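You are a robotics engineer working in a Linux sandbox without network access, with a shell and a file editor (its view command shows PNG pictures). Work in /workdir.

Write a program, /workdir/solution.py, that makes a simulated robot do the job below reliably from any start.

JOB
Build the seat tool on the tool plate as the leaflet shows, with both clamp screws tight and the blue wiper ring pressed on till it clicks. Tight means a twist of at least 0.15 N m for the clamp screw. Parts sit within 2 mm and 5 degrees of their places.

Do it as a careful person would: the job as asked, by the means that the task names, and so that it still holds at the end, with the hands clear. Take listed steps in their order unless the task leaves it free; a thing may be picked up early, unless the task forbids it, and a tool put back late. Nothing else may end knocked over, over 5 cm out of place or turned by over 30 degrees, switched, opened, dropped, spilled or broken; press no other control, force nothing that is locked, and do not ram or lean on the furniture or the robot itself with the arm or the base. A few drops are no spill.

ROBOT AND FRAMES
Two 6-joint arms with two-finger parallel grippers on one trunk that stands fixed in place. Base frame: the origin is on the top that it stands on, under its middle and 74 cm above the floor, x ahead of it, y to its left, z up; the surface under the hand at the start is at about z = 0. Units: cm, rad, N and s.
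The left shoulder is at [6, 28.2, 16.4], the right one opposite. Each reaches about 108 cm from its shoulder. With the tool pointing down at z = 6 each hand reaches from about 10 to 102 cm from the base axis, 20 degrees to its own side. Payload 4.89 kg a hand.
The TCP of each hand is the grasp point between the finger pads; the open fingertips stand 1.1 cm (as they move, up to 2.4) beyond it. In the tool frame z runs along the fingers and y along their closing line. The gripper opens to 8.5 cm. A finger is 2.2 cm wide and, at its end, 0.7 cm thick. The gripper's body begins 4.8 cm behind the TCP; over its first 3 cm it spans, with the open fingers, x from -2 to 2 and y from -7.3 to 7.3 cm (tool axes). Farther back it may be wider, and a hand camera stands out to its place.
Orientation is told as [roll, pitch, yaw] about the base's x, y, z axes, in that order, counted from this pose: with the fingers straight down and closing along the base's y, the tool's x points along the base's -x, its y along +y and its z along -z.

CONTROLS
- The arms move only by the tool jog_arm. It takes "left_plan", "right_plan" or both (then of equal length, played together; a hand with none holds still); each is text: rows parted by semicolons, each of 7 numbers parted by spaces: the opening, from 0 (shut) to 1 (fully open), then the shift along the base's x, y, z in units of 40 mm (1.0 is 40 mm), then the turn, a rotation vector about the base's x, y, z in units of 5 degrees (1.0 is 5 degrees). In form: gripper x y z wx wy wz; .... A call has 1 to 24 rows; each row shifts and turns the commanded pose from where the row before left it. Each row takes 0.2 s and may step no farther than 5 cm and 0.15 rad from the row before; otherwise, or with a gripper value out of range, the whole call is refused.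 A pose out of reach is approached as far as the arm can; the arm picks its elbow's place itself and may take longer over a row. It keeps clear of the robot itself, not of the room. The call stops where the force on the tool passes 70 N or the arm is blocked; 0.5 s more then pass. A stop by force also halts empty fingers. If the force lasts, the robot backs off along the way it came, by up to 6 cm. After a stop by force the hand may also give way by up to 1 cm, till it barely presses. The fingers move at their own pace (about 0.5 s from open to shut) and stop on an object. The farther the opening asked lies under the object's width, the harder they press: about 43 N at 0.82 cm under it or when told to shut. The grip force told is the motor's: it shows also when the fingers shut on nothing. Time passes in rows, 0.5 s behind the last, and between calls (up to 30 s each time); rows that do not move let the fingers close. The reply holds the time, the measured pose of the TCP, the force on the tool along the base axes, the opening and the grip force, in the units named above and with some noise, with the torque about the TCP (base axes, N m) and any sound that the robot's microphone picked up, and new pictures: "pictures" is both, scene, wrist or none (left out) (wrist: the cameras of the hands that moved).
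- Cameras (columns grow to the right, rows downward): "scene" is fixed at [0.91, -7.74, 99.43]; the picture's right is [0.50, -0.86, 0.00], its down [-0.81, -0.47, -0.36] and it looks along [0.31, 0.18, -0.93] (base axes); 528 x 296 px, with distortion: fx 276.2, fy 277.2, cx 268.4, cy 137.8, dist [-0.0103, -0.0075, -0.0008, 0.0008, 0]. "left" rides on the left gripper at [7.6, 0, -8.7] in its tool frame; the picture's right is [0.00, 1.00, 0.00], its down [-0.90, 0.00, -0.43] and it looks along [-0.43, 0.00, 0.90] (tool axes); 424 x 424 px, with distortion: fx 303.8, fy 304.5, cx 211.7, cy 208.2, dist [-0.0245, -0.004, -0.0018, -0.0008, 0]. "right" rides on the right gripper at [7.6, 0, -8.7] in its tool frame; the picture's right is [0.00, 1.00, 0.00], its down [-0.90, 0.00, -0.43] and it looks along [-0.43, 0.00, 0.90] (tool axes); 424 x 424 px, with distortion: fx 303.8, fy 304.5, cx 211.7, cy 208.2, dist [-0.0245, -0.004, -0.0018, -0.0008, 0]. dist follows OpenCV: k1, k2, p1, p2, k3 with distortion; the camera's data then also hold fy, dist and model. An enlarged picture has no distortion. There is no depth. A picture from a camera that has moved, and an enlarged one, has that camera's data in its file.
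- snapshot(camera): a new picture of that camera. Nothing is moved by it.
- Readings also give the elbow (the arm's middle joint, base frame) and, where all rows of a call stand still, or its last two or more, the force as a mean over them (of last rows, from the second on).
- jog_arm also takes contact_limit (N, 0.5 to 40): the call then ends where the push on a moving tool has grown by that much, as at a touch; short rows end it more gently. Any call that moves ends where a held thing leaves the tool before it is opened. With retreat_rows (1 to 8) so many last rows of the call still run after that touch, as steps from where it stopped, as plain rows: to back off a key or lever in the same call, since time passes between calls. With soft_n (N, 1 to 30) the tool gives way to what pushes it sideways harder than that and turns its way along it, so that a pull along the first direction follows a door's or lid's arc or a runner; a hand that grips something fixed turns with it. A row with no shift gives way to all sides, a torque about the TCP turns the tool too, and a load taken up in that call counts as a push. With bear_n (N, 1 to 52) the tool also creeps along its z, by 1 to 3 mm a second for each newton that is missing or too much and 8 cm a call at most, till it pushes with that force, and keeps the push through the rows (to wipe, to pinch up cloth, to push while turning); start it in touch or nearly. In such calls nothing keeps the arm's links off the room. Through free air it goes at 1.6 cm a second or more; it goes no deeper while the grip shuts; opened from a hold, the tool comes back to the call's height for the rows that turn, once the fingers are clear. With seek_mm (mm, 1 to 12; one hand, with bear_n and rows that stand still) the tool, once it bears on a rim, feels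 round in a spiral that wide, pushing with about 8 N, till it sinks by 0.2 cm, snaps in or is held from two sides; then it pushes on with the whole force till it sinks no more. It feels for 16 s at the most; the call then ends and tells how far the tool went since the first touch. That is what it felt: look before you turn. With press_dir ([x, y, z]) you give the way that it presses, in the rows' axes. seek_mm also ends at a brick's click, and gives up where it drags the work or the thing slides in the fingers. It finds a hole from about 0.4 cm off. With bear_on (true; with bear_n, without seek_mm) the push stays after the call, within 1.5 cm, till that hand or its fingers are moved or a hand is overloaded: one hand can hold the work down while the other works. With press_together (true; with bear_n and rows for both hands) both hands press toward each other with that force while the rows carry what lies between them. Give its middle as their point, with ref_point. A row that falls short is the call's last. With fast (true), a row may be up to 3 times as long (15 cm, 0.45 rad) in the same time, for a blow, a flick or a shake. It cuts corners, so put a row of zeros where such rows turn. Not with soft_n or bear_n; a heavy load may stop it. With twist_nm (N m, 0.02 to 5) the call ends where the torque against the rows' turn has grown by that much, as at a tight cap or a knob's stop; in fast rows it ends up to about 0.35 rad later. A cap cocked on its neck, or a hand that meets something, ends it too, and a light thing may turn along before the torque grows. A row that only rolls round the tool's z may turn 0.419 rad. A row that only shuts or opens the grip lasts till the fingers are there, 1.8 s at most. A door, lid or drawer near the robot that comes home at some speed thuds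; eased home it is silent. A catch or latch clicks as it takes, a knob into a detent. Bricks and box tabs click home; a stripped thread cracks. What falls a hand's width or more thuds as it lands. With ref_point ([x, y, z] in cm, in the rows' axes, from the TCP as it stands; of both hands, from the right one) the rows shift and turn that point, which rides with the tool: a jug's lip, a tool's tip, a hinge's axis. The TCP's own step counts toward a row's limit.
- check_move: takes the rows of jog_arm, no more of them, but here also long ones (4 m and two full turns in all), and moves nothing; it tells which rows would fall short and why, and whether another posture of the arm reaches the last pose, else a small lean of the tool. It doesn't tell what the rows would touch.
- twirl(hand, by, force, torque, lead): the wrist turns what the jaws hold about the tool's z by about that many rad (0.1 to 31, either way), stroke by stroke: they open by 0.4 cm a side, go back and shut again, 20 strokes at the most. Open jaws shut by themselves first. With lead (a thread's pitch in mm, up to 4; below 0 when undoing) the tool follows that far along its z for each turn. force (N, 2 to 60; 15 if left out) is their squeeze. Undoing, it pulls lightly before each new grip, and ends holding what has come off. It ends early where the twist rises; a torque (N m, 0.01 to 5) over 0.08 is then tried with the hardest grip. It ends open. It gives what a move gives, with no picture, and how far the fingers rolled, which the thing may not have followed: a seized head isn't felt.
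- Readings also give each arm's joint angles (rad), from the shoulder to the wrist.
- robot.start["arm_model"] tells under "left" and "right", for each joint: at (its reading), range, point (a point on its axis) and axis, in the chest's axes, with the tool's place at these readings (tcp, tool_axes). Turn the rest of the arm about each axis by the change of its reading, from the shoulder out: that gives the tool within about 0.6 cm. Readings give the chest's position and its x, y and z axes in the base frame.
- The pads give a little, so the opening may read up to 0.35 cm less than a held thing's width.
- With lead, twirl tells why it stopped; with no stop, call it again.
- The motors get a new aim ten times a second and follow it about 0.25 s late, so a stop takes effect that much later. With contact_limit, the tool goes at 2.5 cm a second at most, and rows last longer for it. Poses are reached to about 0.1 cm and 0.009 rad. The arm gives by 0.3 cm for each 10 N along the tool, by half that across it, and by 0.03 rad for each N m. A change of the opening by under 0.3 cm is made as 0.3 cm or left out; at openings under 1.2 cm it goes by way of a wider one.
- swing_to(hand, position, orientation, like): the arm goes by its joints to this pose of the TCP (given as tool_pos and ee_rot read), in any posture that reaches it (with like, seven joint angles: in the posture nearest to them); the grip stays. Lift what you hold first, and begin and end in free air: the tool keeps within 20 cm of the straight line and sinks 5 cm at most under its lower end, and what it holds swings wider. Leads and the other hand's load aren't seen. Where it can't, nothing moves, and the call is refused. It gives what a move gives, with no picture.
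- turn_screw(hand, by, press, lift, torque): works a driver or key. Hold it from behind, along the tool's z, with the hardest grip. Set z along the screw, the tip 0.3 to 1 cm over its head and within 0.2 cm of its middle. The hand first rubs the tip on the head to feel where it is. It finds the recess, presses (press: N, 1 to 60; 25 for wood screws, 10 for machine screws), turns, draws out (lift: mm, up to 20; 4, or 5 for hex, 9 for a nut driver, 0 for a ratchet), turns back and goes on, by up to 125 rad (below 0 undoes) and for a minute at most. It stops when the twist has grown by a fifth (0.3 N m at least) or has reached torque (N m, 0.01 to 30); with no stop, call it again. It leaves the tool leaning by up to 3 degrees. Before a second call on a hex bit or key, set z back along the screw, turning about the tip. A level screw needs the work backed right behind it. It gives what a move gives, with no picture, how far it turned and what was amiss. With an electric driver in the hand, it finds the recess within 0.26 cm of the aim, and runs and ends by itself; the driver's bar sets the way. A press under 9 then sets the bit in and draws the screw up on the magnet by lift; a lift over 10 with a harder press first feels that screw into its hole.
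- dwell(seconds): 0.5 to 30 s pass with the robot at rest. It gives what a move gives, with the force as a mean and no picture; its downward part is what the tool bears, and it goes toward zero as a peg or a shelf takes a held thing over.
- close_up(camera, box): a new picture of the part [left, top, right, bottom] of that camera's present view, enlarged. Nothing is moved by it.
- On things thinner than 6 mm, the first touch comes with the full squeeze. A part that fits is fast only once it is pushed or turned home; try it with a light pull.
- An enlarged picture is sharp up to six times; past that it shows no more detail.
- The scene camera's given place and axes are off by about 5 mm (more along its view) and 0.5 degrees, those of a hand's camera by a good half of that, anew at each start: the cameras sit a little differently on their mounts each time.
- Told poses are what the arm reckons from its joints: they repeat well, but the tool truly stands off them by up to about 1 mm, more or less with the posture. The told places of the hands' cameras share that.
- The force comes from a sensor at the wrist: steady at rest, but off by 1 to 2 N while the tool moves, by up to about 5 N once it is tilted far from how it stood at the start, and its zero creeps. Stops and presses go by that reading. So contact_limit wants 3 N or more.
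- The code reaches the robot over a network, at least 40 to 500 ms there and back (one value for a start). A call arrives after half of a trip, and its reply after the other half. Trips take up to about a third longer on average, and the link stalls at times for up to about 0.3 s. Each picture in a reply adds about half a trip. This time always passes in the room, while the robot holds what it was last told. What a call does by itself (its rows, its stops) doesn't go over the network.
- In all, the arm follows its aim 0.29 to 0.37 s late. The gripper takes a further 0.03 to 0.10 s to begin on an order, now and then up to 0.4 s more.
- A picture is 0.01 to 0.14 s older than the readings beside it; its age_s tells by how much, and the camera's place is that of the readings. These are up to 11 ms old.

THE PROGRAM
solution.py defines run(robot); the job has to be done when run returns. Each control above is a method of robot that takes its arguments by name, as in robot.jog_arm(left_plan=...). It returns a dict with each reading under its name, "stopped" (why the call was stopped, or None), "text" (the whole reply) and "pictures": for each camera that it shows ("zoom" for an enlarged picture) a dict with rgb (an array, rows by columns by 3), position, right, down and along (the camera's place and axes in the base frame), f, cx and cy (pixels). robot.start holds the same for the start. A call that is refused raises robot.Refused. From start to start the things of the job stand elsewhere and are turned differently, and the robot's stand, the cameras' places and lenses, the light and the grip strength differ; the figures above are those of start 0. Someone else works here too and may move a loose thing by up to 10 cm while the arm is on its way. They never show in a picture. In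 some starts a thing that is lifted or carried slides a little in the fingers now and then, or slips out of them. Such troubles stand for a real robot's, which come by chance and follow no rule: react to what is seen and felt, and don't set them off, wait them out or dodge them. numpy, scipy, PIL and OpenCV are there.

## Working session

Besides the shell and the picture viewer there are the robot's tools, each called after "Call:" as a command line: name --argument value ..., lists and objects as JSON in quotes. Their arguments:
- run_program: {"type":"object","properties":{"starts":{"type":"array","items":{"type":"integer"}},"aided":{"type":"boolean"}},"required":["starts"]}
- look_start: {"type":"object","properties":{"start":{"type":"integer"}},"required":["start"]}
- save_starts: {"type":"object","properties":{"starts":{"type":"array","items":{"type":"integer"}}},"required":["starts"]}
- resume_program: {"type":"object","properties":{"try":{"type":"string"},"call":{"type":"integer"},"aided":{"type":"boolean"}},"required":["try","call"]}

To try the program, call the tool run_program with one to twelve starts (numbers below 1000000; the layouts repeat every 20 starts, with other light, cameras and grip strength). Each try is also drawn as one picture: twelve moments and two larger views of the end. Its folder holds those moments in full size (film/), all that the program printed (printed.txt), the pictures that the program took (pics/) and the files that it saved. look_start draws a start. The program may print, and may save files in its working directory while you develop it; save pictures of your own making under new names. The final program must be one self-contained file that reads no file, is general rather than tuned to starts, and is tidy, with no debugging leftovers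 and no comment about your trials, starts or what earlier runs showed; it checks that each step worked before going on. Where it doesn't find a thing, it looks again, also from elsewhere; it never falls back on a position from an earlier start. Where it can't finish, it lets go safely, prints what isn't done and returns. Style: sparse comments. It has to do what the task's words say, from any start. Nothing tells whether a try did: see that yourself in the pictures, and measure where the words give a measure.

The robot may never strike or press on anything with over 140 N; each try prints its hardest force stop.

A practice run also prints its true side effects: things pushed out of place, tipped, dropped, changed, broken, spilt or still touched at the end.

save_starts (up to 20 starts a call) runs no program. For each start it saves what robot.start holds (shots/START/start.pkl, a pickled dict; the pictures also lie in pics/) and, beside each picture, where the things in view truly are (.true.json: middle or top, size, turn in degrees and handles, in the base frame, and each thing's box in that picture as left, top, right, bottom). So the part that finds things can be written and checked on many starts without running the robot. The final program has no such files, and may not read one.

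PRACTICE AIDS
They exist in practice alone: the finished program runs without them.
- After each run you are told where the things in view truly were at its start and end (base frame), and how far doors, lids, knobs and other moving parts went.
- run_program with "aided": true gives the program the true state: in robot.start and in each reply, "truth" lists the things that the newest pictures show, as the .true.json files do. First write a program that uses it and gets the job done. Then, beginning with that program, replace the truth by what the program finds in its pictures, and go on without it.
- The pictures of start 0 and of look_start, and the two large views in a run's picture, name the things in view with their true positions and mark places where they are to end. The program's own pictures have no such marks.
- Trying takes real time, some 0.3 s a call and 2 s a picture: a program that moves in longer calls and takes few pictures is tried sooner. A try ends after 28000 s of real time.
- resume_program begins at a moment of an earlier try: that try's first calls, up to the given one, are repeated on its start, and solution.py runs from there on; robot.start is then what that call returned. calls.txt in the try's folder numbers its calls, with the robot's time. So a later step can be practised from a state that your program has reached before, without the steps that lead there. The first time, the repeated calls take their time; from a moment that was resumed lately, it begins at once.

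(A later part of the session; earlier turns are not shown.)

```bash
cd /workdir; sed -n 1,420p dev/job.py
```

```text
# ---------------------------------------------------------------- things

class Thing:
    """Something in the room; its place is told in the frame of what it stands on."""

    def __init__(self, name, shape, place, base=None):
        self.name, self.shape, self.place, self.base = name, shape, place, base
        self.known = base is not None

    @property
    def pose(self):
        return self.base.pose @ self.place if self.base else self.place

    @property
    def corners(self):
        return self.pose(self.shape.corners)

    def put(self, pose, base=None):
        self.place, self.base, self.known = base.pose.inverse() @ pose if base else pose, base, True

    def near(self, pose):
        return np.linalg.norm((self.pose.p - pose.p)[:2]) < 2.5


class Hold(NamedTuple):
    """A part's width between the fingers, and the fingertips' height over its foot when they point
    along it and across it. A hold by its wall lies aside of its middle."""
    width: float
    tips: float
    waist: float
    aside: float = 0.0


SPARE_HOLDS = {CLAMP: [Hold(1.16, 0.25, 0.25, 2.27)], SCREW: [Hold(1.25, 2.22, 1.5)],
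               MANDREL: [Hold(2.75, 5.9, 3.9)], PIN: [Hold(1.38, 2.0, 2.0)]}


class Part(Thing):
    """Its foot ends at seat on the plate, and may first meet something at mouth over that.
    A match over sure tells it from an empty place."""

    def __init__(self, name, shape, tray, home, hold, seat, mouth, push, sure=0.5):
        super().__init__(name, shape, Pose(home), tray)
        self.tray, self.home, self.seat = tray, self.place, Pose(seat)
        self.hold = Hold(*hold)
        self.holds = [self.hold] + SPARE_HOLDS.get(shape, [])
        self.mouth, self.push, self.sure = mouth, push, sure
        self.soft, self.flat = shape is WIPER, shape.height < shape.radius
        self.best_match, self.tried = 0.0, []

    @property
    def width(self):
        return self.hold.width

    def approach(self, hand):
        """The side from which the fingers slide over the part."""
        axis, across = self.pose.axis if self.pose.tilt < CROSSWISE else UP, hand.R[:, 1]
        return unit(axis - across * (axis @ across))

    def held_well(self, grip):
        """Whether the part can be brought to its seat as it is held."""
        return self.hold == self.holds[0] and grip.tilt < (ASKEW if self.flat else CROSSWISE)

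    def held_at(self, gap, force):
        return force > 0.5 if self.soft else force > 10 and gap > 0.4 * self.width

    def held_shape(self, gap):
        return Stretched(self.shape, [1, gap / (2 * self.shape.radius), 1]) if self.soft else self.shape


LEAD = 0.125 / (2 * math.pi)
SCREWED_DOWN = 2.14
TIGHT, SNUG = 0.16, 0.22
ROUND_HEAD = 1.65
SHORT_STROKE = 1.25
SQUASHED = 3.15
CROSSWISE = 1.0
ASKEW = 0.15
CROWDED = 6.0
LOOSE = [1, 1, 1, 0.3, 0.3, 0.3]


class Job:
    def __init__(self, robot):
        self.left, self.right = Arm(robot, "left"), Arm(robot, "right")
        self.arm, self.troubles = self.right, (Trouble, robot.Refused)
        self.plate = Thing("tool plate", PLATE, Pose([26, 0, 0]))
        dark, light = Thing("bush tray", TRAY, Pose([26, 21, 0])), Thing("mandrel tray", TRAY, Pose([26, -21, 0]))
        self.bush = Part("guide bush", BUSH, dark, (5.2, 3.6, 0.5), (4.0, 2.7, 3.7), (0, 0, 0.8), 2.0, 12)
        self.clamp = Part("oval clamp", CLAMP, dark, (-2.8, -3.4, 1.3), (5.7, 0.05, 0.9), (0, 0, 3.3), 2.5, 12)
        self.screws = [Part(f"{nth} clamp screw", SCREW, dark, (5.2, y, 0.5), (1.25, 2.22, 2.4),
                            (x, 0, 2.77), 1.55, 6, 0.56)
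                       for nth, x, y in (("first", SCREW_X, -1.2), ("second", -SCREW_X, -4.8))]
        self.wiper = Part("wiper ring", WIPER, light, (-4, -3.4, 0.5), (4.28, 0.1, 0.5), (0, 0, 5.18), 0.62, 4, 0.64)
        self.mandrel = Part("seat mandrel", MANDREL, light, (-4, 3.4, 0.5), (3.52, 5.9, 6.6), (0, 0, 0.6), 5.6, 12)
        self.pin = Part("pilot pin", PIN, light, (4, 3.4, 0.5), (0.7, 3.9, 4.75), (0, 0, 6.4), 2.0, 6)
        self.ring = Part("setting ring", RING, light, (4, -3.4, 1.2), (3.32, 0.15, 0.4), (0, 0, 7.58), 5.05, 8, 0.68)
        holders = [(dark, -4.4, 4.0, 0.45, 0.8, 4.2), (dark, 5.2, -1.2, 0.53, 0.8, 1.63),
                   (dark, 5.2, -4.8, 0.53, 0.8, 1.63), (dark, -2.8, -3.4, 0, 1.78, 1.5),
                   (light, -4, 3.4, 1.53, 1.8, 1.4), (light, 4, 3.4, 0.84, 1.1, 1.4),
                   (light, 4, -3.4, 0, 1.13, 1.1), (light, -4, -3.4, 0, 1.34, 1.0)]
        self.bases = [self.plate, dark, light]
        self.things = [*self.bases, self.bush, self.clamp, *self.screws, self.wiper, self.mandrel,
                       self.pin, self.ring, Thing("hex key", KEY, Pose([-4.4, 4.0, 0.5]), dark)]
        self.things += [Thing("holder", sleeve(*size), Pose([x, y, 0.5]), tray) for tray, x, y, *size in holders]
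        self.steps = [(self.take_over, self.right),
                      *[(self.install, part) for part in (self.bush, self.clamp, *self.screws)],
                      (self.tighten, None), (self.take_over, self.left),
                      *[(self.install, part) for part in (self.wiper, self.mandrel, self.pin, self.ring)]]

    def standing(self, but=None):
        return [thing for thing in self.things if thing.known and (thing.base or thing).known and thing is not but]

    def laden(self, base):
        """The shape of a tray or the plate with what stands on it."""
        on_it = [thing for thing in self.things if thing.base is base]
        return Group([(base.shape, Pose())] + [(thing.shape, thing.place) for thing in on_it],
                     period=math.pi if base is self.plate else 2 * math.pi)

    def among(self, part, pose):
        """The shape of a part at pose, as far as its neighbours leave it in sight."""
        near = [thing for thing in self.standing(part)
                if np.linalg.norm((thing.pose.p - pose.p)[:2]) < thing.shape.radius + part.shape.radius + 4]
        return Group([(part.shape, Pose())], [(thing.shape, pose.inverse() @ thing.pose) for thing in near],
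                     part.shape.period)

    def seat(self, part):
        return self.plate.pose @ part.seat

    def back(self):
        """Where the work ends; the leaflet stands somewhere behind that, leaning away."""
        return max(base.corners[:, 0].max() for base in self.bases if base.known)

    # ------------------------------------------------------------ getting about

    def travel(self, goal):
        """Goes to goal by way of a height at which nothing is in the way, and comes down with care."""
        arm = self.arm
        points = np.concatenate([thing.corners for thing in self.standing()] + [[np.zeros(3)]])
        boxes = hand_boxes(arm.gap if arm.load else max(arm.gap, arm.opening))
        if arm.load:
            corners = arm.grip(arm.load.shape.corners)
            boxes = np.concatenate([boxes, [[corners.min(0), corners.max(0)]]])
        height = min(arm.pose.p[2], goal.p[2]) if max(arm.pose.tilt, goal.tilt) < 0.45 else 20.0
        while height < 30:
            ends = [pose.shifted(UP * max(0.0, height - pose.p[2])) for pose in (arm.pose, goal)]
            if all(room(pose, boxes, points) > 1.2 for pose in arm.between(*ends, 1.5, 0.2)):
                break
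            height += 1.0
        top = min(14.0, max(height, arm.pose.p[2]))
        arm.move(goal.shifted(UP * max(0.0, top - goal.p[2])), max(height, top))
        if top > goal.p[2] and not arm.feel(goal, 10):
            raise Trouble(f"something is in the way of the {arm.side} hand")

    def first_in_reach(self, poses):
        for pose in poses:
            if self.arm.reaches(*self.arm.way(pose, 20)):
                return pose
        raise Trouble(f"the {self.arm.side} arm cannot reach the place")

    def yaws(self, first=None):
        first = -1.5 * self.arm.sign if first is None else first
        return first + self.arm.sign * 0.35 * np.array([0, -1, 1, -2, 2, 3, 4, -3, 5, -4, 6, 7])

    def hover(self, point, height, ahead, yaw=None):
        poses = (over(point, yaw, height, ahead) for yaw in self.yaws(yaw))
        try:
            self.travel(self.first_in_reach(poses))
        except Blocked:
            self.travel(self.first_in_reach(poses))

    def bother(self, hand, part, approach=UP):
        """How ill a pose suits the wrist, and how close the hand comes to other things on its way there."""
        if self.arm.leans_badly(hand):
            return math.inf
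        boxes = hand_boxes(part.width + 0.9)
        way = [hand.shifted(approach * min(back, 4) + UP * max(0, back - 4)) for back in (0, 2, 4, 7, 10)]
        frees = [min(room(pose, boxes, thing.corners) for pose in way) for thing in self.standing(part)
                 if np.linalg.norm((thing.pose.p - hand.p)[:2]) < thing.shape.radius + 12 + 15 * hand.tilt]
        x, _, z = hand(np.concatenate([box_corners(box) for box in boxes[6:]])).T
        frees.append(z.min() - 0.8)
        return (0.25 * abs(wrap(hand.yaw + 1.5 * self.arm.sign)) + 0.3 * max(0.0, (x - 0.5 * z).max() - self.back())
                + sum(1.8 - min(2 * free, 0.5 + free, 1.8) + CROWDED * (free < 0.03) for free in frees))

    def handiest(self, options):
        """Of pairs of a cost and a pose, the cheapest pose that is in reach."""
        ranked = sorted(options, key=lambda option: option[0])[:60]
        return self.first_in_reach(pose for cost, pose in ranked if cost < math.inf)

    # ------------------------------------------------------------ looking

    def search(self, base, near):
        """Finds a tray or the plate near where it is thought to be, or else farther off."""
        arm, shape = self.arm, self.laden(base)
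        for yaw, ahead, reach in ((1.5, -4, near), (0.6, -4, near), (2.4, -4, 1.5 * near), (1.0, 4, 1.5 * near)):
            self.hover(base.pose.p, 36, ahead, -yaw * arm.sign)
            view = arm.look(base.pose.p, 0.8 * reach + shape.radius)
            match, pose = locate(view, shape, base.pose, reach, math.pi, [0.5, 0.5, 0.2, 0, 0, 0.1], 3.5, 8)
            if match > 0.4:
                return base.put(Pose(pose.p * [1, 1, 0], pose.R))
        raise Trouble(f"the {base.name} is not to be seen")

    def take_over(self, arm):
        """Parks the other arm, and learns from the plate how this arm's camera sits."""
        self.arm, other = arm, self.left if arm is self.right else self.right
        for each in (arm, other):
            each.rise(40 if each.pose.p[0] > 45 else 22)
        other.stand_by()
        if arm.pose.p[2] < 50:
            arm.stand_by()
        other.park()
        arm.stand_by()
        self.search(self.plate, 15)
        self.learn_mount()

    def learn_mount(self):
        arm, middle, sightings = self.arm, self.plate.pose([0, 0, PLATE.height]), []
        shape = self.among(self.plate, self.plate.pose)
        for swing, pitch, offset in ((1.1, 0, (0, 0, 18)), (0, 0, (4, 4, 24)), (0, 0.4, (4, 0, 16)),
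                                     (-1.1, 0, (0, 0, 18))):
            yaws = self.yaws(arm.facing(middle) - swing * arm.sign)
            self.travel(self.first_in_reach(Pose(middle + aimed(yaw) @ offset, aimed(yaw, pitch)) for yaw in yaws))
            view = arm.look(middle, 9.5)
            match, pose = ranked(locate(view, shape, self.plate.pose.shifted(UP * z), 1.5, 0.06,
                                        [0.5, 0.5, 0.5, 0.01, 0.01, 0.05], keep=3) for z in (-0.7, 0, 0.7))[0]
            if match < 0.5:
                raise Trouble("the plate is no longer where it was")
            sightings.append((view, fit([view], shape, pose, [1, 1, 1, 0.05, 0.05, 0.05])))
        mount, pose, error = calibrate(sightings)
        if error > 0.12:
            raise Trouble("the views of the plate do not agree")
        arm.mount = mount
        self.plate.put(pose)

    def sight(self, part, near, reach, spread=None):
        """The match and pose of a part within reach of near, from where the hand is."""
        view = self.arm.look(near(part.shape.middle), part.shape.half + 0.7 * reach + 0.3)
        return locate(view, self.among(part, near), near, reach, 0.1 * reach, spread)

    def check_plate(self, point, height, ahead, yaw=None):
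        """Looks down on a point of the plate, and finds the plate anew if it has been moved."""
        for _ in range(3):
            self.hover(self.plate.pose(point), height, ahead, yaw)
            view = self.arm.look(self.plate.pose(point), 7)
            match, pose = locate(view, self.laden(self.plate), self.plate.pose, 0.8, 0.04, [0.3, 0.3, 0, 0, 0, 0.03])
            if match > 0.45:
                return self.plate.put(pose)
            self.search(self.plate, 13)
        raise Trouble("the plate is not to be seen")

    def check_grip(self):
        """Measures how the part sits in the fingers, where it may have slid."""
        arm, hand = self.arm, self.arm.pose
        shape, near = arm.load.held_shape(arm.gap), hand @ arm.grip
        view = arm.look(near(shape.middle), shape.half + 1.0, past_load=False)
        ahead, across, up = hand.R.T

        def attempt(poses, reach, axes, doubt):
            spread = [0.1 + doubt, 0.08, 0.03 + 4 * doubt, 0.012, 0.01 + doubt, 0.04 * bool(shape.period)]
            return fits([view], shape, scan(view, shape, poses, reach, axes), spread, 4.0, hand.R)[0]

        firm = attempt([near], 0.16, (ahead, across), 0)
        slid = attempt([near.shifted(across * y) for y in np.arange(-0.12, 0.13, 0.04)], 1.5, (ahead, up), 0.06)
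        match, pose = slid if slid[0] > firm[0] + 0.06 else firm
        if match < 0.45:
            pads = hand([0, 0, -1.5])
            swung = attempt([near.turned(turn(across * angle), pads) for angle in np.arange(-0.6, 0.61, 0.05)],
                            1.5, (ahead, up), 0.1)
            match, pose = swung if swung[0] > match + 0.1 else (match, pose)
        if match < 0.3:
            raise Trouble(f"the {arm.load.name} is not to be seen in the fingers")
        arm.grip = hand.inverse() @ pose

    def seated(self, part, slack=1):
        """Whether the camera sees the part at its seat."""
        arm = self.arm
        arm.opening = OPEN
        height = max(11, part.seat.p[2] + part.shape.height + 4)
        spread = slack * np.array([0.04, 0.04, 0.3, 0.02, 0.02, 0.05 * bool(part.shape.period)])
        for swing in (0, 1.0, -1.0):
            if swing:
                self.check_plate(part.seat.p, height, 1, swing - 1.5 * arm.sign)
            else:
                self.hover(self.seat(part).p, height, 1, arm.pose.yaw)
            match, pose = self.sight(part, self.seat(part), 0.3 * slack, list(spread))
            off = np.linalg.norm(pose.p - self.seat(part).p)
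            if match > part.sure - 0.1 and off < 0.18 * slack and pose.tilt < 0.06 * slack:
                part.put(self.seat(part), self.plate)
                return True
        part.place, part.base, part.known = part.pose, None, False
        return False

    # ------------------------------------------------------------ finding

    def find(self, part):
        """Measures where a part stands: on its holder, or else wherever it has got to."""
        if part.near(part.tray.pose @ part.home):
            for attempt, yaw in enumerate((1.5, 1.5, 0.6)):
                if attempt == 1 or not part.tray.known:
                    self.search(part.tray, 13)
                home = part.tray.pose @ part.home
                self.hover(home.p, 17, 3, -yaw * self.arm.sign)
                match, pose = self.sight(part, home, 1.2)
                if match > max(part.sure, 0.8 * part.best_match):
                    part.best_match = max(match, part.best_match)
                    return part.put(pose, part.tray)
        part.place, part.base, part.known = part.pose, None, False
        for *aside, yaw in ((0, 0, 1.5), (0, 0, 0.2), (-8, 8, 2.4), (-8, -8, 1.5), (8, -8, 1.5), (8, 8, 1.5)):
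            x, y = part.pose.p[:2] + aside
            if self.hunt(part, np.array([min(x, self.back()), y, 0]), -yaw * self.arm.sign):
                return
        raise Trouble(f"the {part.name} is not to be seen")

    def look_for_strays(self, point, half):
        view = self.arm.look(point, half)
        for base in self.bases:
            if base.known:
                view.ignore(self.laden(base), base.pose, 0.08)
                view.ignore(RIM if base.shape is TRAY else PLATE, base.pose, 0.25)
        return view

    def can_lie(self, part, pose):
        """Whether there is something to bear a part at pose, and no twin of it is known to stand there."""
        middle, others = pose(part.shape.middle), self.standing(part)
        points = np.concatenate([thing.corners for thing in others])
        under = points[np.linalg.norm((points - middle)[:, :2], axis=1) < part.shape.half + 1.5, 2]
        borne = -0.6 < pose(part.shape.corners)[:, 2].min() < under.max(initial=0) + 0.9
        twin = any(thing.shape is part.shape and np.linalg.norm((thing.pose.p - middle)[:2]) < 1 for thing in others)
        return borne and not twin and middle[0] < self.back() + 6

    def resting(self, part, pose):
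        """The pose of a lying part, raised out of the table, a tray's floor or the plate."""
        corners = pose(part.shape.corners)
        floor = np.zeros(len(corners))
        for base in self.bases:
            half, top = ((7.6, 4.8), PLATE.height) if base is self.plate else ((9.1, 7.1), 0.5)
            floor[base.known & (abs(base.pose.inverse()(corners)[:, :2]) < half).all(1)] = top
        return pose.shifted(UP * np.clip((floor - corners[:, 2]).max(), 0, 0.9 * (pose.tilt > CROSSWISE)))

    def guesses(self, part, view, ray):
        """The matches and poses of a part that lies, any way up, somewhere along a ray of the view."""
        shape, findings = part.shape, []
        miss = min(0.45, 0.2 * shape.half)
        turns = [(R, ((shape.middle - shape.corners) @ R[2]).max())
                 for R in shape.bearings(0.5 if part is self.clamp else 1.9, miss)]
        for floor in (0.4, 2.8, 6.5):
            poses = [Pose(view.at_height(ray, floor + raised) - R @ shape.middle, R) for R, raised in turns]
            if self.can_lie(part, poses[0]):
                grain = 0.4 * miss * view.scale(poses[0].p)
                poses = scan(view, shape, poses, 0.5 + shape.half, keep=16, grain=grain)
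                findings += fits([view], shape, poses, [1, 1, 0.5, 0.2, 0.2, 0.2], 1.5 * grain)
        return ranked(finding for finding in findings if finding[0] > 0.25)[:16]

    def hunt(self, part, centre, yaw):
        """Looks round centre for a part, and tells whether it was found."""
        self.hover(centre, 26, -3, yaw)
        half, leads = part.shape.half, []
        wide = self.look_for_strays(centre, 10 + half)
        for ray in wide.busy_spots(half * wide.scale(centre), 5):
            view = self.look_for_strays(wide.at_height(ray, 1.5), 1.6 * half + 1.5)
            findings = self.guesses(part, view, ray)
            if findings:
                leads.append((findings[0][0], view, findings))
        return any(self.confirm(part, view, findings) for _, view, findings in ranked(leads)[:3])

    def confirm(self, part, view, findings):
        """Checks what one view suggests by closer ones from two sides, which also tell its depth."""
        shape = part.shape
        for yaw in (2.8, 0.3):
            middle = findings[0][1](shape.middle)
            self.hover(middle, max(16, middle[2] + 10), 0, -yaw * self.arm.sign)
            views = [view, self.look_for_strays(middle, 0.7 * shape.half + 3.5)]
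            ray, view = unit(middle - view.camera.p), views[1]
            poses = [pose.shifted(ray * depth) for _, pose in findings for depth in np.arange(-2.4, 2.5, 0.6)]
            findings = fits(views, shape, scan(view, shape, poses, 0.6, keep=30, grain=5), LOOSE, 8.0)
            findings = ranked(fits(views, self.among(part, pose), [pose], LOOSE)[0]
                              for _, pose in findings[:10] if self.can_lie(part, pose))
            if not findings or findings[0][0] < 0.3:
                return False
        if findings[0][0] > 0.38:
            part.put(self.resting(part, findings[0][1]))
        return part.known

    # ------------------------------------------------------------ taking

    def grasp_pose(self, part, pose, R):
        """The hand, turned to R, round a part at pose; its fingertips stay above what a loose part lies on."""
        slant = np.linalg.norm(np.cross(R[:, 2], pose.axis))
        width, tips, waist, aside = part.hold
        across = R[:, 1] @ pose.R
        deeper = 0.8 * (slant > math.sin(CROSSWISE)) + 0.5 * width * abs(across[2])
        point = pose([*(aside * across[:2]), tips + slant * (waist - tips)])
        hand = Pose(point + R[:, 2] * (fingertip(width) - deeper), R)
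        if part.base is part.tray:
            return hand
        pads = hand(np.concatenate([box_corners(box) for box in finger_boxes(width)[::3]]))
        sunk = pose(part.shape.corners)[:, 2].min() + 0.1 - pads[:, 2].min()
        return hand.shifted(max(0.0, sunk) * (R[:, 0] / R[2, 0] if abs(R[2, 0]) > 0.5 else UP))

    def grasps(self, part):
        """Costs and poses of the hand round a part. One that lies is taken aslant, or else crosswise."""
        pose = part.pose
        if part is self.clamp:
            frame, rolls = pose.R, [-0.06, 0, 0.06] + [-pose.tilt, pose.tilt] * (ASKEW < pose.tilt < 0.5)
            turns = [(half + yaw, 0, roll) for half, yaw, roll in product((0, math.pi), (-0.2, 0, 0.2), rolls)]
        else:
            frame = righting(UP, pose.axis)
            turns = [(yaw, 0, 0) for yaw in np.arange(0, 2 * math.pi, 0.2) if pose.tilt < 0.6]
            if pose.tilt > (0.5 if part.flat else 0.2):
                heading = math.atan2(pose.axis[1], pose.axis[0])
                turns += [(heading + half, (share if half else -share) * pose.tilt, 0)
                          for half, share in product((0, math.pi), (0.48, 0.85, 1.0, 1.15))]
        for yaw, pitch, roll in turns:
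            hand = self.grasp_pose(part, pose, frame @ aimed(yaw, pitch, roll))
            tried = sum((old.R * hand.R).sum() > 2.9 and np.linalg.norm(old.p - hand.p) < 1 for old in part.tried)
            cost = (self.bother(hand, part, part.approach(hand)) + abs(pitch) + 3 * abs(hand.R[2, 1])
                    + 1.2 * tried + 2 * (abs(roll) > ASKEW))
            yield 3.5 + 0.2 * (cost + 2 * hand.tilt) if abs(pitch) > CROSSWISE else cost, hand
```

```bash
cd /workdir; sed -n 421,900p dev/job.py
```

```text
    def choose_grasp(self, part):
        """Settles the hand's turn and the part's hold; a spare hold serves only to get it out of a corner."""
        options = {}
        for hold in part.holds[:1] if part.base is part.tray else part.holds:
            part.hold = hold
            options[hold] = [(cost + 2.5 * part.holds.index(hold), hand) for cost, hand in self.grasps(part)]
        part.hold = min(options, key=lambda hold: min(cost for cost, _ in options[hold]))
        self.arm.opening = part.width + 0.9
        hand = self.handiest(options[part.hold])
        if part.base is None:
            part.tried.append(hand)
        return hand.R

    def take(self, part):
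        arm = self.arm
        arm.fingers(OPEN)
        self.find(part)
        R = self.choose_grasp(part)
        goal = self.grasp_pose(part, part.pose, R)
        approach = part.approach(goal)
        proud = ((part.corners - goal([0, 0, -fingertip(part.width)])) @ approach).max()
        self.travel(goal.shifted(approach * (proud + 1.3)))
        match, pose = self.sight(part, part.pose, 0.5)
        if match < part.sure - 0.15 - 0.1 * (part.base is None):
            raise Trouble(f"the {part.name} is no longer where it was")
        part.put(pose, part.base)
        goal = self.grasp_pose(part, pose, R)
        if not arm.feel(goal, 8):
            if (arm.pose.p - goal.p) @ approach > 0.3:
                raise Trouble(f"something is in the way of the {part.name}")
            goal = arm.pose.shifted(approach * 0.15)
        arm.settle(goal)
        arm.fingers(SQUASHED if part.soft else 0)
        grip = arm.pose.inverse() @ pose
        if part.held_well(grip) and not part.soft and abs(arm.gap - part.width) > 0.3:
            arm.fingers(part.width + 0.9)
            raise Trouble(f"the fingers have missed the {part.name}")
        axis = unit(grip.axis * [1, abs(grip.axis[1]) > ASKEW, 1])
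        R = righting(grip.axis, axis) @ grip.R if part.shape.period else righting(UP, axis)
        arm.load, arm.grip = part, Pose([grip.p[0], -part.hold.aside, grip.p[2]], R)
        part.base, part.known = None, False
        arm.check_load()
        if part.soft:
            # The ring gives as it leaves its boss, and the fingers need time to follow.
            arm.move(goal.shifted(UP * 1.3), step=0.1)
        if not arm.feel(goal.shifted(UP * 2.5), 15):
            raise Trouble(f"the {part.name} does not come up")
        arm.check_load()

    def set_down(self):
        """Puts the part on a clear spot of the table; if it is held crosswise, so that it can be taken aslant."""
        arm, part, grip = self.arm, self.arm.load, self.arm.grip
        crosswise = grip.tilt > CROSSWISE and not part.flat
        level = righting(grip.axis, unit(grip.axis * [1, 1, 0])) if crosswise else grip.R.T
        points = np.concatenate([thing.corners for thing in self.standing()])
        options = []
        for x, y, yaw in product(np.arange(10, self.back() + 4, 3), range(0, 43, 6), np.arange(0, 2 * math.pi, 0.5)):
            hand = Pose([x, -y * arm.sign, 0], aimed(yaw) @ level)
            hand = hand.shifted(-UP * (hand @ grip)(part.shape.corners)[:, 2].min())
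            pose = hand @ grip
            clear = min(np.linalg.norm(points[:, :2] - point[:2], axis=1).min() for point in (pose.p, hand.p))
            if clear > part.shape.radius + 3 and math.hypot(x, y) > 18:
                heading = math.atan2(pose.axis[1], pose.axis[0])
                hands = [hand] + [self.grasp_pose(part, pose, aimed(heading, 0.52 * pose.tilt))] * crosswise
                cost = sum(min(self.bother(hand, part) + 0.2 * arm.stretch(hand), 5 * CROWDED) for hand in hands)
                options.append((cost - 0.1 * min(clear, 8), hands))
        options = [hands for _, hands in sorted(options, key=lambda option: option[0])[:150]]
        for hands in options + [hands[:1] for hands in options]:
            if all(arm.reaches(*arm.way(hand, 20)) for hand in hands[::-1]):
                self.travel(hands[0].shifted(UP * 2))
                arm.feel(hands[0].shifted(-UP * (0.1 if part.soft else 1.5)), 5, 0.2)
                return self.let_go()
        raise Trouble(f"there is no room to put down the {part.name}")

    def let_go(self):
        """Opens the fingers a little and draws them off the part."""
        arm, part = self.arm, self.arm.load
        part.put(arm.pose @ arm.grip)
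        arm.load = None
        arm.fingers(max(part.width, arm.gap) + 0.9)
        arm.feel(arm.pose.shifted(UP * (part.shape.height - part.hold.tips + 1.3)), 10)

    # ------------------------------------------------------------ fitting

    def hand_for(self, part, yaw, height):
        """The hand's pose that holds the part upright at a height over its seat, at a yaw from the plate's."""
        return self.seat(part) @ Pose(UP * height, yaw=yaw) @ self.arm.grip.inverse()

    def seat_yaw(self, part):
        step = part.shape.period or math.pi / 16
        hands = [self.hand_for(part, yaw, 0) for yaw in np.arange(0, 2 * math.pi, step)]
        hand = self.handiest((self.bother(hand, part), hand) for hand in hands)
        return step * hands.index(hand)

    def offer(self, part):
        """Carries the part to just over its seat, and tells its yaw there."""
        arm = self.arm
        above = self.hand_for(part, self.seat_yaw(part), part.mouth + 2.5)
        self.check_plate(part.seat.p, above.p[2] + above.tilt, 6, above.yaw)
        self.check_grip()
        yaw = self.seat_yaw(part)
        self.travel(self.hand_for(part, yaw, part.mouth + 1.3))
        self.check_grip()
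        arm.settle(self.hand_for(part, yaw, part.mouth + 0.3), arm.grip.p)
        return yaw

    def short_by(self, part):
        return (self.arm.pose @ self.arm.grip).p[2] - self.seat(part).p[2]

    def insert(self, part):
        arm = self.arm
        goal = self.hand_for(part, self.offer(part), -0.9)
        arm.feel(goal, part.push, 0.3)
        if self.short_by(part) > 0.4:
            arm.jog(STILL * 3, bear_n=part.push + 2, seek_mm=4, press_dir=[0, 0, -1])
            arm.feel(arm.pose.shifted(UP * (goal.p[2] - arm.pose.p[2])), part.push, 0.3)
        if self.short_by(part) > 0.4 or self.short_by(part) < -0.75:
            arm.feel(arm.pose.shifted(UP * (part.mouth + 1.3 - self.short_by(part))), 20)
            raise Trouble(f"the {part.name} does not go into its seat")
        self.let_go()

    def lay_wiper(self, part):
        """Lets the squashed ring spring back over the bush's neck, the fingers low beside it."""
        arm = self.arm
        hand = self.hand_for(part, self.offer(part), 0)
        neck = self.bush.pose.p[2] + BUSH.height
        arm.feel(Pose([*hand.p[:2], neck + 0.12 + fingertip(SQUASHED)], hand.R), part.push, 0.1)
        arm.check_load()
        arm.load = None
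        part.put(self.seat(part))
        for opening, tips in ((3.5, 0.1), (3.85, -0.05), (4.2, -0.2), (4.55, -0.3)):
            arm.fingers(opening)
            arm.feel(Pose([*hand.p[:2], neck + tips + fingertip(opening)], hand.R), part.push, 0.1)
        arm.fingers(5.4)
        arm.move(arm.pose.shifted(UP * 2.5), step=1.0)

    def press_wiper(self, part):
        """Presses the ring home with both fingertips, if need be at another place."""
        arm = self.arm
        for yaw in (1.5, 0.3, 2.4):
            arm.opening = 2.8
            point = self.seat(part)([0, 0, WIPER.height + fingertip(2.8)])
            goal = self.first_in_reach(Pose(point, yaw=yaw) for yaw in self.yaws(-yaw * arm.sign))
            self.travel(goal.shifted(UP * 2))
            arm.settle(goal.shifted(UP * 1.0))
            arm.feel(goal.shifted(-UP * 1.4), 38, 0.1)
            arm.move(goal.shifted(UP * 1.5))
            if any("snap" in sound or "click" in sound for sound in arm.sounds):
                return
        raise Trouble("the wiper ring has not clicked")

    def install(self, part):
        """Takes a part from wherever it is and fits it, going on from where an earlier go ended."""
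        arm, slack = self.arm, 4 if part.soft else 1
        if arm.load or not (part.near(self.seat(part)) and self.seated(part, slack)):
            if not arm.load:
                self.take(part)
            if not part.held_well(arm.grip):
                self.set_down()
                raise Trouble(f"the {part.name} cannot be fitted as it was picked up")
            arm.sounds = []
            (self.lay_wiper if part.soft else self.insert)(part)
            if not self.seated(part, slack):
                raise Trouble(f"the {part.name} is not at its seat")
        if part.soft:
            self.press_wiper(part)
            if not self.seated(part):
                raise Trouble(f"the {part.name} is not pressed home")

    # ------------------------------------------------------------ screws

    def measure_screws(self):
        """Looks at the screws from the side, and tells how high their feet stand."""
        arm, facing = self.arm, self.arm.facing(self.plate.pose.p)
        arm.opening = OPEN
        self.check_plate([0, 0, 4], 11, 2, facing + wrap(self.plate.pose.yaw + math.pi / 2 - facing, math.pi))
        for screw in self.screws:
            near = self.plate.pose @ Pose(np.r_[screw.seat.p[:2], 2.45])
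            guesses = [near.shifted(UP * z) for z in np.arange(-0.4, 0.41, 0.1)]
            view = arm.look(near([0, 0, 2.5]), 1.5)
            match, seen = fits([view], self.among(screw, near), guesses, [0.015, 0.015, 0.2, 0, 0, 0])[0]
            if match < 0.35:
                raise Trouble(f"the {screw.name} is not to be seen in its hole")
            screw.put(seen, self.plate)
        return np.array([screw.place.p[2] for screw in self.screws])

    def reach_screw(self, screw, span):
        """Sets the fingers round a screw's head, and tells how far they can turn it from there.

        They come down, and make their short strokes, side-on to the bush, which they would else graze."""
        arm = self.arm
        arm.opening = ROUND_HEAD
        point = self.plate.pose([*screw.place.p[:2], SCREWED_DOWN + 2.45 + fingertip(screw.width)])
        facing = arm.facing(point)
        side_on = wrap(self.plate.pose.yaw - facing, math.pi)
        side_ons = [side_on, side_on - math.copysign(math.pi, side_on)]
        spans = (span, 0.75 * span) if span > SHORT_STROKE else ()
        strokes = [(span, slide * (2.7 - span / 2)) for span, slide in product(spans, (0, 1, -1))]
        for span, middle in strokes + [(SHORT_STROKE, side_on) for side_on in side_ons]:
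            side_on = min(side_ons, key=lambda side_on: abs(side_on - middle))
            goal, back = Pose(point, yaw=facing + side_on), middle + span / 2 - side_on
            if arm.can(arm.rows(arm.way(goal, 12), 15.0, 0.8) + rolling(back, 0.7) + rolling(-span, 0.7)):
                self.travel(goal.shifted(UP * 2))
                arm.settle(goal.shifted(UP * 1.0))
                if not arm.feel(goal, 6):
                    raise Trouble(f"the fingers do not go round the {screw.name}")
                arm.settle(goal)
                return point, back, span
        raise Trouble(f"the {screw.name} is out of reach")

    def turn_screw(self, screw, angle, span, step):
        """Turns a screw in by angle, or till its twist rises; a negative angle undoes it."""
        arm = self.arm
        point, back, span = self.reach_screw(screw, min(span, abs(angle)))
        strokes, back = math.ceil(abs(angle) / span), back - span * (angle < 0)
        for _ in range(strokes):
            arm.jog(rolling(back) + [(point - arm.pose.p, np.zeros(3))] + STILL)
            back, arm.opening = angle / strokes, 0
            free = arm.jog(STILL + rolling(-back, step) + STILL, twist_nm=SNUG if angle > 0 else 3 * SNUG)
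            self.leave_head(screw)
            if not free:
                break
        arm.move(arm.pose.shifted(UP * 2), step=1.0)

    def leave_head(self, screw):
        gap = self.arm.gap
        self.arm.fingers(ROUND_HEAD)
        if abs(gap - screw.width) > 0.3:
            raise Trouble(f"the fingers have missed the {screw.name}")

    def nudge(self, angle, slack):
        """Turns the hand a little clockwise and tells the twist, which reads true only at rest."""
        self.arm.jog(rolling(-angle) + STILL)
        return self.arm.reading("moment")[2] - slack

    def strain(self, span, slack):
        """Turns a held head in, and tells how far the hand went and whether the screw bears a tight twist.

        A screw that stays makes the fingers ride up from its flats."""
        gaps, twists = [self.arm.gap], [0.0]
        for step in range(1, 21):
            twists.append(self.nudge(span / 20, slack))
            gaps.append(self.arm.gap)
            if gaps[-1] > min(gaps) + 0.1 and sorted(twists[np.argmin(gaps):])[-2] > TIGHT:
                return step * span / 20, True
        return span, False

    def wring(self, screw):
        """Tightens a screw, and tells the twist that it then bears against being undone."""
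        arm, hold = self.arm, None
        point, back, span = self.reach_screw(screw, SHORT_STROKE)
        for _ in range(12):
            arm.jog(rolling(back) + [(point - arm.pose.p, np.zeros(3))] + STILL)
            slack = arm.reading("moment")[2]
            arm.fingers(0)
            back, tight = self.strain(span, slack)
            if tight and hold is None:
                hold, undone = 0.0, 0.0
                while hold < TIGHT and undone < 0.47:
                    hold, undone = max(hold, -self.nudge(-0.03, slack)), undone + 0.03
                again, tight = self.strain(span - back + undone, slack)
                back += again - undone
            self.leave_head(screw)
            if tight:
                arm.move(arm.pose.shifted(UP * 2), step=1.0)
                return hold
        raise Trouble(f"the {screw.name} does not come tight")

    def run_down(self):
        """Runs both screws down evenly, since one alone would cock the clamp; tells them, the higher one first."""
        heights = self.measure_screws()
        for _ in range(3):
            for screw, height in zip(self.screws, heights):
                if height > SCREWED_DOWN + 0.08:
                    self.turn_screw(screw, (min(height, screw.seat.p[2]) - SCREWED_DOWN - 0.03) / LEAD, 5.4, 0.41)
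            heights = self.measure_screws()
            if heights.max() < SCREWED_DOWN + 0.12:
                return [self.screws[i] for i in np.argsort(-heights)]
        raise Trouble("the clamp screws do not run down")

    def tighten(self, _):
        """The screw that is tightened first ends the tighter; if the other yields too soon, they change turns."""
        order = self.run_down()
        for again in range(3):
            for screw, angle in zip(order, (8, 4) if again else ()):
                self.turn_screw(screw, -angle, SHORT_STROKE, 0.2)
            for screw in order:
                self.turn_screw(screw, 8 * SHORT_STROKE, SHORT_STROKE, 0.1)
            holds = np.max([[self.wring(screw) for screw in order] for _ in range(2)], axis=0)
            if holds.min() >= TIGHT:
                break
            order = [order[i] for i in np.argsort(holds)]
        if abs(self.measure_screws() - SCREWED_DOWN).max() > 0.15:
            raise Trouble("the clamp screws are not evenly down")

    # ------------------------------------------------------------ the whole

    def persist(self, step, subject):
        """Has several goes at a step; a part that will not go in is put down and taken afresh."""
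        for go in range(1, 13):
            try:
                if go > 1:
                    self.arm.feel(self.arm.pose.shifted(UP * max(0.0, 15 - self.arm.pose.p[2])), 20)
                if self.arm.load and go % 3 == 1:
                    self.set_down()
                return step(subject)
            except self.troubles as trouble:
                last = trouble
        raise last

    def build(self):
        while self.steps:
            self.persist(*self.steps[0])
            self.steps.pop(0)

    def finish(self):
        if self.arm.load:
            self.set_down()
        self.arm.rise(25)


def run(robot):
    job = Job(robot)
    for stage in (job.build, job.finish):
        try:
            stage()
        except job.troubles as trouble:
            print("Trouble:", trouble)
    left = [f"fitting the {subject.name}" if subject else "tightening the clamp screws"
            for step, subject in job.steps if step != job.take_over]
    print("Not done: " + ", ".join(left) if left else "The seat tool is built.")
```

```bash
cd /workdir; python -m pyflakes solution.py 2>&1 | head; python - <<'E'
import ast,re
src=open('solution.py').read()
t=ast.parse(src)
names=[n.name for n in ast.walk(t) if isinstance(n,(ast.FunctionDef,ast.ClassDef))]
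names+=[x.id for n in t.body if isinstance(n,ast.Assign) for tt in n.targets for x in ast.walk(tt) if isinstance(x,ast.Name)]
for n in sorted(set(names)):
    if len(re.findall(r'\b'+n+r'\b',src))<2: print('unused',n)
E
grep -n -i -E 'truth|open\(|debug|log\(|imwrite|pickle' solution.py; md5sum solution.py; cp solution.py dev/solution_final_a.py
```

```text
python3.13: No module named pyflakes
unused __call__
unused __matmul__
a31488f5a7f02026be9f2d38f6318fd2  solution.py
```

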